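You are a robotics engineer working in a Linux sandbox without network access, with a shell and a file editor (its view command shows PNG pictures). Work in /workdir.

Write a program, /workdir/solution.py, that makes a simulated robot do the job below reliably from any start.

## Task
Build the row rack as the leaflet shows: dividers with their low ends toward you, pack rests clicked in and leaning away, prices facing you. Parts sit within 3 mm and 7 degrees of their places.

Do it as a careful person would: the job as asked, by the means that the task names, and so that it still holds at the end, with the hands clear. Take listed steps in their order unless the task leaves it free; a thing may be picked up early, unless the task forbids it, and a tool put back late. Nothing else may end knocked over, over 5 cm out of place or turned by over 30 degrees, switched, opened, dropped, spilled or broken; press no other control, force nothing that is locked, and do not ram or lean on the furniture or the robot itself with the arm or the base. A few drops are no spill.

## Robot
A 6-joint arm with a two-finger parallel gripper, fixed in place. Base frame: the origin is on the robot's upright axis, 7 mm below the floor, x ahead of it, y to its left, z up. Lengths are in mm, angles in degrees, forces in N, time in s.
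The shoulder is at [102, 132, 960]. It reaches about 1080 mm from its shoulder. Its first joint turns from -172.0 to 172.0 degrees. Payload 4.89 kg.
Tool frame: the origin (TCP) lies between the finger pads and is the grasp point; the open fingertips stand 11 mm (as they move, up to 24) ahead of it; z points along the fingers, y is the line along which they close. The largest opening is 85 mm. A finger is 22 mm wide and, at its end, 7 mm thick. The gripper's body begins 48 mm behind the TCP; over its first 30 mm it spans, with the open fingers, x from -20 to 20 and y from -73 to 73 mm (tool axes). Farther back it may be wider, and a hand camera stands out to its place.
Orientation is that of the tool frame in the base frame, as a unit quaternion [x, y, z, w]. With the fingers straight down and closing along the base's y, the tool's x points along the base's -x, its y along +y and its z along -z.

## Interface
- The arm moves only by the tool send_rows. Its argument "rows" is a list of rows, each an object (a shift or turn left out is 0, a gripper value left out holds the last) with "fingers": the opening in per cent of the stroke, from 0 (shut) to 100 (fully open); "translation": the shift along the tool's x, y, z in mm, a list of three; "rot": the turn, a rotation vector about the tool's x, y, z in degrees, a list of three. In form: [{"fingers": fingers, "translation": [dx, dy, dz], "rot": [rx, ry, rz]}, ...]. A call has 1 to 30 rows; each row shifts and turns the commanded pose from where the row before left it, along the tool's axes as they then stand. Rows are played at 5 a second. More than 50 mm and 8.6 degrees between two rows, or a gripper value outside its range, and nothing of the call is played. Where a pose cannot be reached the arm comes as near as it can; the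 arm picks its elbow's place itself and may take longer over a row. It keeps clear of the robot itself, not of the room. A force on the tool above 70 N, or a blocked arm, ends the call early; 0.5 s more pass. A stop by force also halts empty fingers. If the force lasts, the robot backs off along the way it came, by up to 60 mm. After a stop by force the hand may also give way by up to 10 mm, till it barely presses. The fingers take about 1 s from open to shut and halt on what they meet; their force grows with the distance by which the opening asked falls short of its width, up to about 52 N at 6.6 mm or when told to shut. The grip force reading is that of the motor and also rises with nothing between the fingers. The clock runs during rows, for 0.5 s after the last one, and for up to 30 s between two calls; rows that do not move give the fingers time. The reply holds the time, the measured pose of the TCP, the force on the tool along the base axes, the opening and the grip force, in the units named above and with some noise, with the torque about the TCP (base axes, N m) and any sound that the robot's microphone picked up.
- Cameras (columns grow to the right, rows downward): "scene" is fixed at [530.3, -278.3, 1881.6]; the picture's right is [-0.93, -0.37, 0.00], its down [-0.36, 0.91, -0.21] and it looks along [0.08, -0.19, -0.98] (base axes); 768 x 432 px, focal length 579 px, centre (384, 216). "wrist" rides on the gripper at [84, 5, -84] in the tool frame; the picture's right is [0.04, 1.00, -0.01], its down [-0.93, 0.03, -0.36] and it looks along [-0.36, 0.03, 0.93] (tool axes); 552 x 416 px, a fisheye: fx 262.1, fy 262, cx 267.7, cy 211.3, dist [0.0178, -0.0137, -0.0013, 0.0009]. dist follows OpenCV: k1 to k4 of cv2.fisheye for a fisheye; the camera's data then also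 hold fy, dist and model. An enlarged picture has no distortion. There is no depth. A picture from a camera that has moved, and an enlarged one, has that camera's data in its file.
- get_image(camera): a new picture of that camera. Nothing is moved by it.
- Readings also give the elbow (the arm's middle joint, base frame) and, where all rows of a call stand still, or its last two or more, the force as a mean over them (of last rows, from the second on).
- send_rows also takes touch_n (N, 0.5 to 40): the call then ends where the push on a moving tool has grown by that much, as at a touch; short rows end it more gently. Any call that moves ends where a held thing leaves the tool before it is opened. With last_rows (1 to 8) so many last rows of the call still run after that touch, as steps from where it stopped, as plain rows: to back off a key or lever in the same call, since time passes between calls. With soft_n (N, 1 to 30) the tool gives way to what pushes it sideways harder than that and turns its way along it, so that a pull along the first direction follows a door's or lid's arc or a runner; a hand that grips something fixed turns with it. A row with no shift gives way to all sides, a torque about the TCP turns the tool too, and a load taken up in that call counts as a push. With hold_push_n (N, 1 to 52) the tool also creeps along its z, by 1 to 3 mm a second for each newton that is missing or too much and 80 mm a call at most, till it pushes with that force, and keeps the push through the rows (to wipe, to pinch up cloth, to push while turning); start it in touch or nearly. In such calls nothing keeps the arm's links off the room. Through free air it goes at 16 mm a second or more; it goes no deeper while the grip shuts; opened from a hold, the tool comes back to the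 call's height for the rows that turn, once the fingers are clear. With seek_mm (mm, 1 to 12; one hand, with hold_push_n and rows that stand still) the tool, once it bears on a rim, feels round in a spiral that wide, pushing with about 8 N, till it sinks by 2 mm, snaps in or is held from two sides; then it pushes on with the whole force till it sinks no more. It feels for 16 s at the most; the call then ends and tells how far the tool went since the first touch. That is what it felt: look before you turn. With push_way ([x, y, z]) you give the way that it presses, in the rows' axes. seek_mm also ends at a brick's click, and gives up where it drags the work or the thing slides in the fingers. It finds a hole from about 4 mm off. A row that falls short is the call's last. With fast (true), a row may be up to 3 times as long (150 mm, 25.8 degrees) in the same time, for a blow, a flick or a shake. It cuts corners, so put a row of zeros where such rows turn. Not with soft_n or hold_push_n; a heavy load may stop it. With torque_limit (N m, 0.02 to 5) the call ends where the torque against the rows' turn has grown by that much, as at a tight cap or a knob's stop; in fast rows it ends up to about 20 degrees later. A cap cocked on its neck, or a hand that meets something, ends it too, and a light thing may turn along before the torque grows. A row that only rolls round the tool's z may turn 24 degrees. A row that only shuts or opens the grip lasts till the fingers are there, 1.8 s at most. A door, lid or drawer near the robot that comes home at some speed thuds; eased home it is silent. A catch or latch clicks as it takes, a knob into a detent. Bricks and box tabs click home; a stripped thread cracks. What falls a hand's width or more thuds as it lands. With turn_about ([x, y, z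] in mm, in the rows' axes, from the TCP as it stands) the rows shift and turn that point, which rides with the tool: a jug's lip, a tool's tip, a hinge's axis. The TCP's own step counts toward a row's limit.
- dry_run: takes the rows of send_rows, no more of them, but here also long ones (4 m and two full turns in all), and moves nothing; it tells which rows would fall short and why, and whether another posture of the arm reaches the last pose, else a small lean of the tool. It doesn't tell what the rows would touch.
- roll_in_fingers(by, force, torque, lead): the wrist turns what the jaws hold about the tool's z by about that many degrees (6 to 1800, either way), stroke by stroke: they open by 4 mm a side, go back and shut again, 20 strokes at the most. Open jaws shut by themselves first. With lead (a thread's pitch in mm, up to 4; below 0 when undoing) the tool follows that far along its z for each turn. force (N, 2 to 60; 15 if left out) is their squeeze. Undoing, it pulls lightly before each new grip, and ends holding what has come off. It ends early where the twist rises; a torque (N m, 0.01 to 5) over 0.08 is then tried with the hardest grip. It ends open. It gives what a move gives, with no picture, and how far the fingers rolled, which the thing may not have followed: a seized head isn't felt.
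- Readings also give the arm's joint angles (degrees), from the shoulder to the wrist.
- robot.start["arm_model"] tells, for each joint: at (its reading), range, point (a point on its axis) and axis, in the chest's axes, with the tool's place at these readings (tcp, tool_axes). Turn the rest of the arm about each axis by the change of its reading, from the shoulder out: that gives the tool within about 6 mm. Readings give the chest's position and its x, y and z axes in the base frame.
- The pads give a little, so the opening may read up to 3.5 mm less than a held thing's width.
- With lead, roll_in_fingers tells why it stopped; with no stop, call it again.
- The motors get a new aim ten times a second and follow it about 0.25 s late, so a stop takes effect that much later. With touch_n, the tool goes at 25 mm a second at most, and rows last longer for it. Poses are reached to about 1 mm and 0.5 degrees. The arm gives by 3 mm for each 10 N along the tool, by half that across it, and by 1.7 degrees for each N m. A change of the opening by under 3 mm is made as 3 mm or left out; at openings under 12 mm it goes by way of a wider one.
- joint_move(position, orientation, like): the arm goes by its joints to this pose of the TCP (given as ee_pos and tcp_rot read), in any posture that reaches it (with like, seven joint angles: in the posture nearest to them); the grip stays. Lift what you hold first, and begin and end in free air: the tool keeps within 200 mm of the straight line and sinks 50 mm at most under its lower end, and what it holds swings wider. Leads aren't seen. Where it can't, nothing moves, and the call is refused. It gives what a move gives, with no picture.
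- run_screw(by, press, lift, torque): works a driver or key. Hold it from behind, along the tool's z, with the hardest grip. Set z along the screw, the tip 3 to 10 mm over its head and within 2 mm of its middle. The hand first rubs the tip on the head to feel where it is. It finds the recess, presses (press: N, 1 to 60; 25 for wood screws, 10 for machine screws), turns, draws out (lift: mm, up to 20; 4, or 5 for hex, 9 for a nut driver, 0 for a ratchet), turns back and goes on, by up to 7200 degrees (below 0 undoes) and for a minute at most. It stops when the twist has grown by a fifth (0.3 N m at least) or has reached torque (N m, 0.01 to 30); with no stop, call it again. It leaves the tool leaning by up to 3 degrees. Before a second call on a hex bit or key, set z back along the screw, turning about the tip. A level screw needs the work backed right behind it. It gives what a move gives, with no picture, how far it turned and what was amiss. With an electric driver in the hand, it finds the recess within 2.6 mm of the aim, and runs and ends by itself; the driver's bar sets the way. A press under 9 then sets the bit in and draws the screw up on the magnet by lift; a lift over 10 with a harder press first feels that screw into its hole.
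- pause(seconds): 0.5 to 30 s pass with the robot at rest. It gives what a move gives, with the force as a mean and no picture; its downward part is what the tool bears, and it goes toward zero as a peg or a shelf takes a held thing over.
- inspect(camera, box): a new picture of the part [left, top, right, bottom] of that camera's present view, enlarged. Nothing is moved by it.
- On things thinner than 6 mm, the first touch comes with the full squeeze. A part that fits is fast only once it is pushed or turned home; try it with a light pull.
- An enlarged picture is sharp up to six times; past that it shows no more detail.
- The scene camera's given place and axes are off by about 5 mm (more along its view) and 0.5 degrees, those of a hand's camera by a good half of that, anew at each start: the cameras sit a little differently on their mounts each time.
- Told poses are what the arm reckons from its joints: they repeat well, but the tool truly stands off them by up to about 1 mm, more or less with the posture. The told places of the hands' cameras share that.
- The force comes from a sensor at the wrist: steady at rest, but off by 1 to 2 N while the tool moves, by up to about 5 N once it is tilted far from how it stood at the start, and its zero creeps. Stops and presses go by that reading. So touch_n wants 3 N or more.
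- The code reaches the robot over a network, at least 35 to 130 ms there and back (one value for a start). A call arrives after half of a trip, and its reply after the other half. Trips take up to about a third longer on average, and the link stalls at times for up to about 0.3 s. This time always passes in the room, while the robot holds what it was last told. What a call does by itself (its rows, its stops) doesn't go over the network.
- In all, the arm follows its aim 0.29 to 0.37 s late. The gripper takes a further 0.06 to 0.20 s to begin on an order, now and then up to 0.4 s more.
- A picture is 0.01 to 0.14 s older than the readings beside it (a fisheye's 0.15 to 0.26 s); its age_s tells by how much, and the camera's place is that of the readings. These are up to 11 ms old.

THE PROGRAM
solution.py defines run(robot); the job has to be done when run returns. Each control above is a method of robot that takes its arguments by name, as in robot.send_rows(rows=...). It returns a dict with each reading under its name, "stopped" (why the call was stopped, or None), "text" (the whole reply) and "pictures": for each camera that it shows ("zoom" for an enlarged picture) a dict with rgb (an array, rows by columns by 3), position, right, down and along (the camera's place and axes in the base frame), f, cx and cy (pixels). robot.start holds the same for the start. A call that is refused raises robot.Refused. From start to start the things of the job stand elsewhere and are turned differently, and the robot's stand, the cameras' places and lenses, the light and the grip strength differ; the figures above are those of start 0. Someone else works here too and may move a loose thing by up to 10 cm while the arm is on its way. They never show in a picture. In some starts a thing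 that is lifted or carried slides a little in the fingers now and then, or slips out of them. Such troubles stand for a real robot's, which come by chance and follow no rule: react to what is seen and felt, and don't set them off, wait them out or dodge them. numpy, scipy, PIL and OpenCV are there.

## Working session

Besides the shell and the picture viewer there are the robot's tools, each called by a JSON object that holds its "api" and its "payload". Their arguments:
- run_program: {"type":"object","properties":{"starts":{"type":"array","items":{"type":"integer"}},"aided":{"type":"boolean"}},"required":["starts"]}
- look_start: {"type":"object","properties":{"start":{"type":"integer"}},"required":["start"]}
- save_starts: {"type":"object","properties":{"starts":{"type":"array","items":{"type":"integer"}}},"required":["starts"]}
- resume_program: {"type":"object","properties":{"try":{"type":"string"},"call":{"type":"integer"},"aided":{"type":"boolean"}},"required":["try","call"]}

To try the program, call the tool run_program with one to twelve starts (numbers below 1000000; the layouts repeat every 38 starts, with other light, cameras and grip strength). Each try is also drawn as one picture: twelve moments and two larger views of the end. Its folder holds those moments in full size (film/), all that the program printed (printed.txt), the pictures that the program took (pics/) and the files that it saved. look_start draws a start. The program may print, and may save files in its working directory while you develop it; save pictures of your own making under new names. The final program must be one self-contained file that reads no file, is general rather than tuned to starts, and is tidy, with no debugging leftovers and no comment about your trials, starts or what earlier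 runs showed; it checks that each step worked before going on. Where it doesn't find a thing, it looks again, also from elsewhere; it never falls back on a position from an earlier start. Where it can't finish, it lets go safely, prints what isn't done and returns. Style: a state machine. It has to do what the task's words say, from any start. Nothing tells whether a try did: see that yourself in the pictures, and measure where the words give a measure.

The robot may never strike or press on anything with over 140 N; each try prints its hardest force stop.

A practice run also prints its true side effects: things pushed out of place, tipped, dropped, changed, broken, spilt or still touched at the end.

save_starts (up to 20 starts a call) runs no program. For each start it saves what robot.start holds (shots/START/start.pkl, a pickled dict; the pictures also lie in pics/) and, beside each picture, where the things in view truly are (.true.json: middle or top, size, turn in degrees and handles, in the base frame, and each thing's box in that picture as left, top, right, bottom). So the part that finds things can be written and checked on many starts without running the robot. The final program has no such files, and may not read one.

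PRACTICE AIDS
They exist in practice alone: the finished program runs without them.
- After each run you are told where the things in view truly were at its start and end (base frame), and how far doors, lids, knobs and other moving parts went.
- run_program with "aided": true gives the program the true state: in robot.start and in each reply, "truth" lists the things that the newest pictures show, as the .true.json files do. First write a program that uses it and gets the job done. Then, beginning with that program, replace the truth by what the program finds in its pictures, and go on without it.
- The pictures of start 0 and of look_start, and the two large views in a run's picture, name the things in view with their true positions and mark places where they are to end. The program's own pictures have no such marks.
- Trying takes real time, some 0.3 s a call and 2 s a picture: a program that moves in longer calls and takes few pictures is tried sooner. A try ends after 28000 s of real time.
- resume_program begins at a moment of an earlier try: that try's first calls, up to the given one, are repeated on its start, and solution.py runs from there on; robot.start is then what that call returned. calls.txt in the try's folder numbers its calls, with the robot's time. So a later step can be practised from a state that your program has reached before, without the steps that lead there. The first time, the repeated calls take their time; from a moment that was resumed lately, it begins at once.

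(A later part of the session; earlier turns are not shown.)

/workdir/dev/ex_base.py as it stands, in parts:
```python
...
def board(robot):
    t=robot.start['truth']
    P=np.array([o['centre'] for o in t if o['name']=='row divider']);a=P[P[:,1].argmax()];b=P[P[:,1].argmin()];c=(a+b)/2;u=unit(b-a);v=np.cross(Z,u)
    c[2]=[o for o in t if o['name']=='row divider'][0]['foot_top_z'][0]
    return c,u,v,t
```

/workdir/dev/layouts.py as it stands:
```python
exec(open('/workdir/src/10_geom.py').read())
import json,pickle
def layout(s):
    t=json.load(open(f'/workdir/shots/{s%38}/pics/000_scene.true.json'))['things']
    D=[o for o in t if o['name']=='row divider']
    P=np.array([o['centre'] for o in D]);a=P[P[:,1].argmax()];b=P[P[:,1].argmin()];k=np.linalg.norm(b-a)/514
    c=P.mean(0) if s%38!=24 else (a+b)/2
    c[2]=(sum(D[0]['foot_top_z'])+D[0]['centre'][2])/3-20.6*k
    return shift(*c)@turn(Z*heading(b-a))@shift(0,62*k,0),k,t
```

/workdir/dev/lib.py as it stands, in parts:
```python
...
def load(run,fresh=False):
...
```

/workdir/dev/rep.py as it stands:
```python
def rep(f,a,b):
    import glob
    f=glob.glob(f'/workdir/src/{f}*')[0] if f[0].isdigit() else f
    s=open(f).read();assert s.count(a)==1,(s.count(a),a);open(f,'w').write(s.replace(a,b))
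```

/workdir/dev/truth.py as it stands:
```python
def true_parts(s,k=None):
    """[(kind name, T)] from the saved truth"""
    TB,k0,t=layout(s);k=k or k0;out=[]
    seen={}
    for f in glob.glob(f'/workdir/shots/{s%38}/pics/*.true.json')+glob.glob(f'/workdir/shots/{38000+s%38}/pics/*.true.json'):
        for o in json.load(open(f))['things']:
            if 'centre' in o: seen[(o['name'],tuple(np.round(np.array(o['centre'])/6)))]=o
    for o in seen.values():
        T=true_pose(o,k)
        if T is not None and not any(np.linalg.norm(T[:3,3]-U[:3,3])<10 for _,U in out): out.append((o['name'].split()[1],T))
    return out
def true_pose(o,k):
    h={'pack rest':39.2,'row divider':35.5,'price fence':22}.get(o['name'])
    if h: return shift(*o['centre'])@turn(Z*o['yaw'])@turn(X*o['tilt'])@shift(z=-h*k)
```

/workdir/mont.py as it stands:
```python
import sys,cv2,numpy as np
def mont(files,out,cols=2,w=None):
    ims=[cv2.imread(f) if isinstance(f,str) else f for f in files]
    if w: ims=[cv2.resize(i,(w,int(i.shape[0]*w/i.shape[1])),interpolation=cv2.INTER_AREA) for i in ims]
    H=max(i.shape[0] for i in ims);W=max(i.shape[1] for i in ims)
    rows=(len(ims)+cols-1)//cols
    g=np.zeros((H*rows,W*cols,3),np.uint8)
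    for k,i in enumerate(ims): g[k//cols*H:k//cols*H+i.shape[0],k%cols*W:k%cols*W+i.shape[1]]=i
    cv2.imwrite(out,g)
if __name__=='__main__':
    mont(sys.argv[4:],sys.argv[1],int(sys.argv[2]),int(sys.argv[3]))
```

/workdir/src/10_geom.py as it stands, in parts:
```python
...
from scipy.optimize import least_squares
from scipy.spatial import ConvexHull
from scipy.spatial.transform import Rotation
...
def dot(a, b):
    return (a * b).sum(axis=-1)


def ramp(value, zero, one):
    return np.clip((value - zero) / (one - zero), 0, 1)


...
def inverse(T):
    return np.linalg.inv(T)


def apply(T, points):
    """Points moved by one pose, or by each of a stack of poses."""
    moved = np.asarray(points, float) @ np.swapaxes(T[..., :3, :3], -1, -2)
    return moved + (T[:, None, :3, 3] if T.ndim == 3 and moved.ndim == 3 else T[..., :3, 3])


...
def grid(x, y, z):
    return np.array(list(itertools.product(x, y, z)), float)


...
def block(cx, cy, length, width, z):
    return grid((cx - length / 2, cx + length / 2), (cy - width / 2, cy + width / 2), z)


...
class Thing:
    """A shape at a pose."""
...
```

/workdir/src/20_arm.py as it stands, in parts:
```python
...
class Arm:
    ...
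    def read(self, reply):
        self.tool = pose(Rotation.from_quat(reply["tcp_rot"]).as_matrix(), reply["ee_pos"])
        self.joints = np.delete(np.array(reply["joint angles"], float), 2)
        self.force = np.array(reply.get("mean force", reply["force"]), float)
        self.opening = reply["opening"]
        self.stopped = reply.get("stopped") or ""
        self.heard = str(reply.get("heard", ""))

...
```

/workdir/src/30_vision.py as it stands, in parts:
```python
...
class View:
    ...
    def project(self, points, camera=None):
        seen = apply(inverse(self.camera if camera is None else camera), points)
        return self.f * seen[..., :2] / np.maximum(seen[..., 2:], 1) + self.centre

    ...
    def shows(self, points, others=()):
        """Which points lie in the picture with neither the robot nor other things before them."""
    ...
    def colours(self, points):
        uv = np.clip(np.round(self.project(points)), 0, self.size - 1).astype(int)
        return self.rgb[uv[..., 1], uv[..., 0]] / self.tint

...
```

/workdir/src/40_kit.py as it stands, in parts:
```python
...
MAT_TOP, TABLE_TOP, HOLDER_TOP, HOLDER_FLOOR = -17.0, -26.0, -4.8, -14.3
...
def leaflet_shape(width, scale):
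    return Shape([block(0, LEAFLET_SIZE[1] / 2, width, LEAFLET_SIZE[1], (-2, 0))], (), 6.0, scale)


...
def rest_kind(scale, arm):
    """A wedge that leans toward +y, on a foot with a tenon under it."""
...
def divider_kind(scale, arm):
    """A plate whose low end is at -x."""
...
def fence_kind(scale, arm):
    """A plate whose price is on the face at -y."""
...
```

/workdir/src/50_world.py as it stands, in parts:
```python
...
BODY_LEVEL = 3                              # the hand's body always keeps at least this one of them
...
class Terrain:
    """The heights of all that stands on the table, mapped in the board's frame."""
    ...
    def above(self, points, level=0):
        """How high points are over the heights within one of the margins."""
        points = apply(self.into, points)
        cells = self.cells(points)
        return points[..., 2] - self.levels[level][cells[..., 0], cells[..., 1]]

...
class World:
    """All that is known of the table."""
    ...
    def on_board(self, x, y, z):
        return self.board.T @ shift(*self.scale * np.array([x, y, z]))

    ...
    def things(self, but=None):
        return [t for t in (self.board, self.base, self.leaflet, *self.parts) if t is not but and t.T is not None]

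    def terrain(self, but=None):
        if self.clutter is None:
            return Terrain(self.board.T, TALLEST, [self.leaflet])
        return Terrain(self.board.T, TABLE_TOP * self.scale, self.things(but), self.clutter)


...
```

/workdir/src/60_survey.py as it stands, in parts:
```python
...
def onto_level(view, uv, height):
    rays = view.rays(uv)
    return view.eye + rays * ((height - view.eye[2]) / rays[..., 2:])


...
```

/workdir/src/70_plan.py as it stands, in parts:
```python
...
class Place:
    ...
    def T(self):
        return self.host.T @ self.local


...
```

View /tmp/m.png

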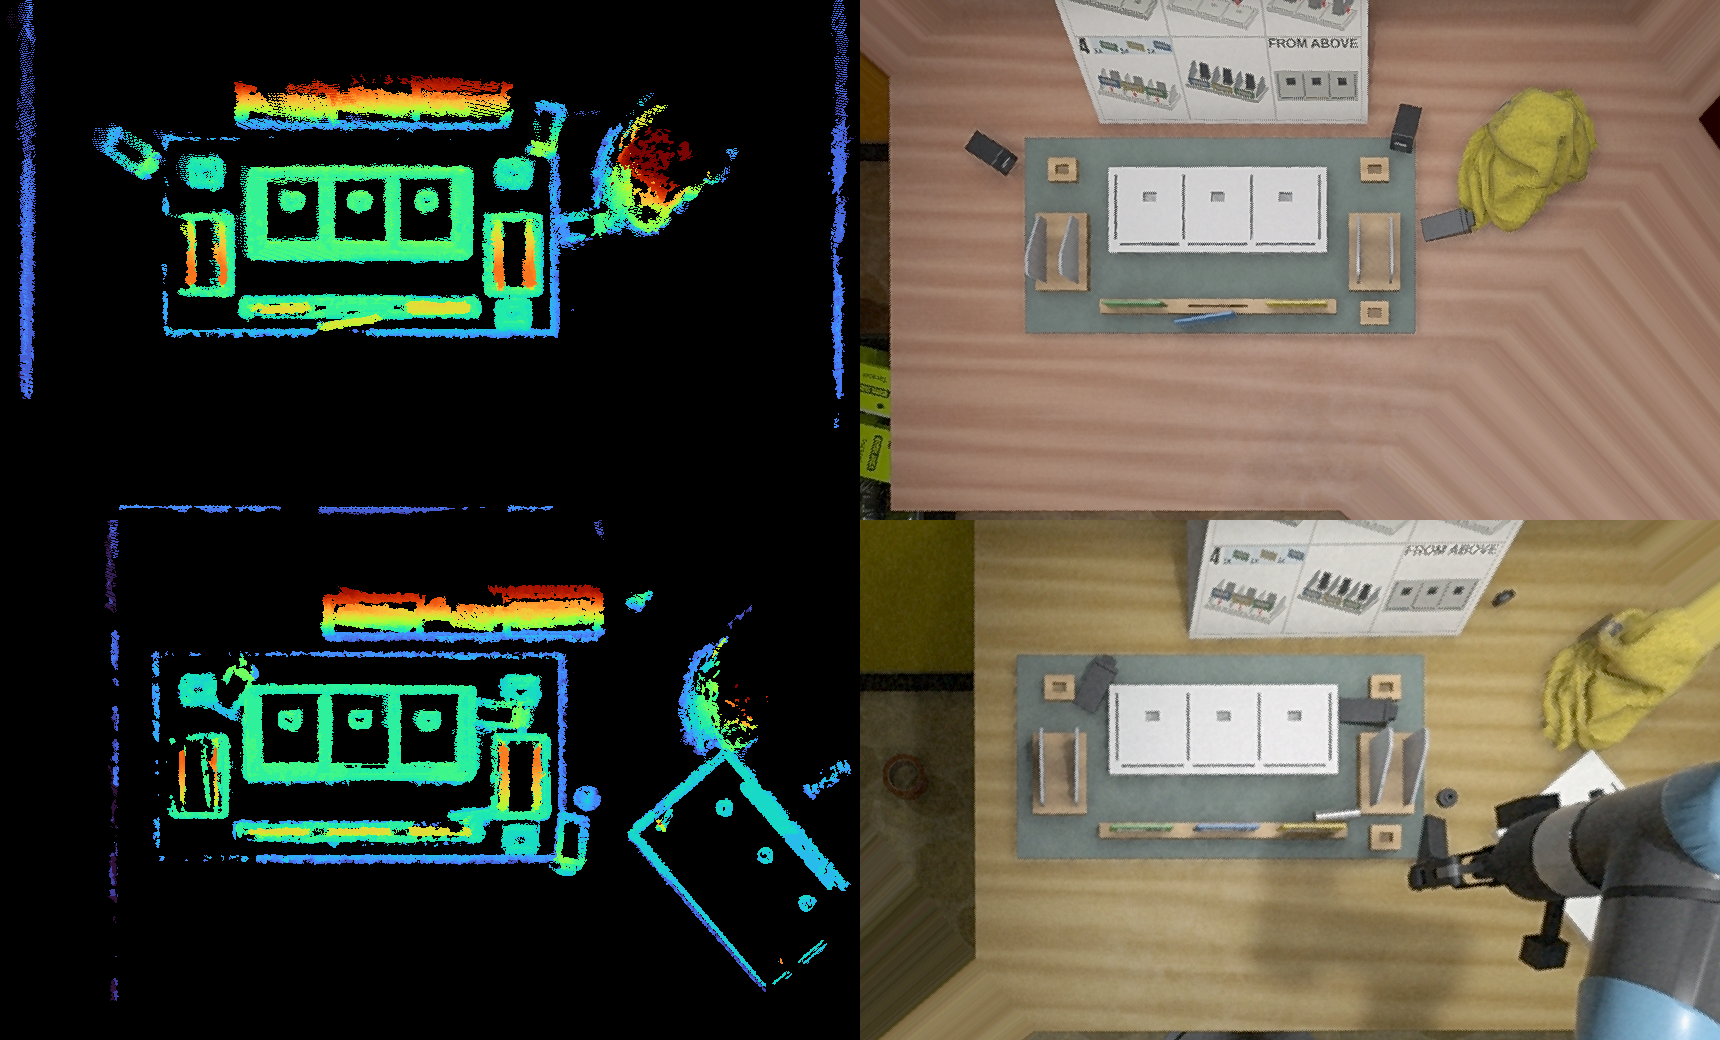

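```bash
cd /workdir && cat > src/66_clutter.py <<'E'


def relief(world, first, *others):
    """Points over the table, at the heights at which a picture's detail agrees with pictures from a little apart."""
    def blur(image, sigma):
        return cv2.GaussianBlur(image, (0, 0), sigma)

    heights = world.on_board(0, 0, TABLE_TOP)[2, 3] + np.arange(-12, 180, 3)
    detail, *beside = (blur(view.tone, 1.0) - blur(view.tone, 3.0) for view in (first, *others))
    square, size = np.float32(first.centre + block(0, 0, 100, 100, [0])[:, :2]), tuple(first.size.tolist())
    costs = np.zeros((len(heights), *size[::-1]), np.float32)
    for cost, height in zip(costs, heights):
        for view, image in zip(others, beside):
            warp = cv2.getPerspectiveTransform(np.float32(view.project(onto_level(first, square, height))), square)
            cost += blur(cv2.transform(np.square(cv2.warpPerspective(image, warp, size) - detail), np.ones((1, 3))), 2)
    best, least = costs.argmin(axis=0), costs.min(axis=0)
    costs[np.abs(np.arange(len(heights))[:, None, None] - best) < 6] = np.inf
    sure = (least < 0.5 * blur(dot(detail, detail), 2)) & (costs.min(axis=0) > 2 * least + 0.004)
    slope = cv2.morphologyEx(blur(first.tone, 1.0), cv2.MORPH_GRADIENT, np.ones((3, 3))).sum(axis=2)
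    sure &= slope > 0.7 * cv2.dilate(slope, np.ones((17, 17)))   # only the edge itself that made the match
    points = onto_level(first, np.argwhere(sure)[:, ::-1], heights[best[sure], None])
    return points[first.shows(points)]


def unexplained(world, points):
    """The points that stand proud of all known things, without strays."""
    points = points[Terrain(world.board.T, TABLE_TOP * world.scale, world.things()).above(points, BODY_LEVEL) > 5.5]
    return points[KDTree(points).query_ball_point(points, 6, return_length=True) > 20]
E
python - <<'E'
exec(open('/workdir/dev/rep.py').read())
rep('10','import ConvexHull','import ConvexHull, KDTree')
E
cat > dev/t_relief.py <<'E'
exec(open('/workdir/dev/lib.py').read())
ims=[]
for d in sorted(glob.glob('runs/'+sys.argv[1])):
    L=load(d[5:]);k=L['scale'];w=World(L['base'],k);w.board.T=L['board'];vs=L['tagged']('over','side');t0=time.time();arm=L['arm']
    Ts,LT,ls=pickle.load(open(d+'/stock.pkl','rb'));w.leaflet=Thing(leaflet_shape(420,ls),LT)
    w.parts=[Thing(K.shape,T) for K,T in zip([rest_kind(k,arm)]*3+[divider_kind(k,arm)]*4+[fence_kind(k,arm)]*3,Ts)]
    tr=[vs[i:i+3] for i in range(0,len(vs),3)]
    P=np.vstack([relief(w,*t) for t in tr]);w.clutter=unexplained(w,P);pickle.dump((P,w.clutter),open(d+'/relief.pkl','wb'));print(time.time()-t0,len(P),len(w.clutter),apply(inverse(w.board.T),w.clutter)[:,2].max())
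    g=apply(w.board.T,grid(np.arange(430)*3-540,300-np.arange(240)*3,[-20]));sc=L['tagged']('survey')[0]
    h=-20-w.terrain().above(g);im=cv2.applyColorMap(np.uint8(255*ramp(h,-32,100)**.7).reshape(430,240).T.copy(),cv2.COLORMAP_TURBO)
    ims+=[im,np.uint8(255*(sc.colours(g).reshape(430,240,3).transpose(1,0,2)[:,:,::-1].clip(0,255)/255)**.7)]
mont(ims,'/tmp/m.png',4)
E
(python dev/t_stock.py '023_start380[02]*' > /tmp/a.txt & python dev/t_stock.py '023_start380[13]*' > /tmp/b.txt; wait); cat /tmp/a.txt /tmp/b.txt | grep -v leaflet;python dev/t_relief.py '023*'
```

```text
[0.75 0.87 0.78 0.22 0.2  0.25 0.23]
    p0.87(1.8,2) p0.78(4.2,1) p0.75(1.6,2) d0.91(2.5,2) d0.92(2.0,2) d0.95(0.6,0) d0.92(0.5,1) f0.94(0.7,0)6.5 f0.94(0.7,0)7.0 f0.60(10.9,4)4.4 0.5 0.4 33.1
[0.59 0.82 0.79 0.58 0.42 0.4  0.37]
    p0.81(2.8,4) p0.79(1.6,2) p0.63(1.7,2) d0.95(0.4,1) d0.89(0.9,1) d0.88(1.2,1) d0.87(0.5,0) f0.91(0.8,1)7.1 f0.96(0.6,1)6.4 f0.93(1.3,1)4.4 0.5 0.4 25.4
[0.62 0.73 0.58 0.55 0.43 0.47 0.51]
    p0.73(2.7,2) p0.62(1.1,3) p0.59(1.4,4) d0.90(1.2,1) d0.87(2.2,1) d0.81(0.6,1) d0.80(0.9,2) f0.95(1.5,0)3.9 f0.89(0.8,1)3.7 f0.78(2.8,2)2.2 0.4 0.4 20.5
[0.75 0.79 0.83 0.53 0.39 0.39 0.5 ]
    p0.83(1.2,2) p0.79(0.8,2) p0.75(2.5,2) d0.91(1.2,1) d0.90(0.7,1) d0.88(0.4,0) d0.89(0.1,0) f0.95(1.3,0)6.0 f0.96(1.4,1)4.9 f0.92(0.1,1)4.2 0.4 0.5 23.2
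[0.74 0.8  0.8  0.44 0.26 0.16 0.29]
    p0.80(0.9,2) p0.80(2.6,1) p0.74(1.5,1) d0.93(0.8,0) d0.94(0.7,1) d0.88(1.5,1) d0.93(1.7,1) f0.94(1.1,1)7.3 f0.95(1.3,0)6.0 f0.93(1.0,1)5.5 0.5 0.4 33.2
[0.74 0.76 0.73 0.77 0.45 0.44 0.2 ]
    p0.76(1.6,2) p0.74(1.8,2) p0.73(0.4,3) d0.90(0.9,0) d0.89(0.6,1) d0.86(0.7,0) d0.85(1.0,1) f0.95(0.6,0)5.0 f0.93(0.5,1)5.1 f0.85(0.9,1)3.5 0.4 0.4 25.3
[0.78 0.74 0.78 0.65 0.38 0.4  0.34]
    p0.78(1.8,2) p0.78(1.9,3) p0.75(278.8,173) d0.91(2.5,1) d0.94(1.8,0) d0.94(1.6,0) d0.95(1.3,1) f0.86(1.2,0)4.6 f0.83(1.6,1)4.6 f0.79(0.9,0)4.2 0.4 0.4 26.0
[0.73 0.73 0.4  0.79 0.66 0.35 0.41]
    p0.79(1.1,2) p0.75(1.1,1) p0.73(1.5,1) d0.88(1.6,2) d0.87(1.0,0) d0.90(0.3,0) d0.80(0.7,1) f0.97(0.5,0)4.9 f0.92(0.8,0)5.4 f0.89(0.6,0)7.3 0.4 0.4 26.4
3.5311450958251953 57006 1977 118.73991761538775
3.320669651031494 60323 4779 115.70187988575753
3.298093795776367 61217 6279 115.79531352199433
3.2285730838775635 44362 2526 117.65418289593083
3.3145408630371094 62556 3524 115.95495757464141
3.4279441833496094 60959 9469 97.40808770784611
3.5286543369293213 54077 6281 92.05089197317318
3.266784429550171 51814 4312 112.40929615030143
```

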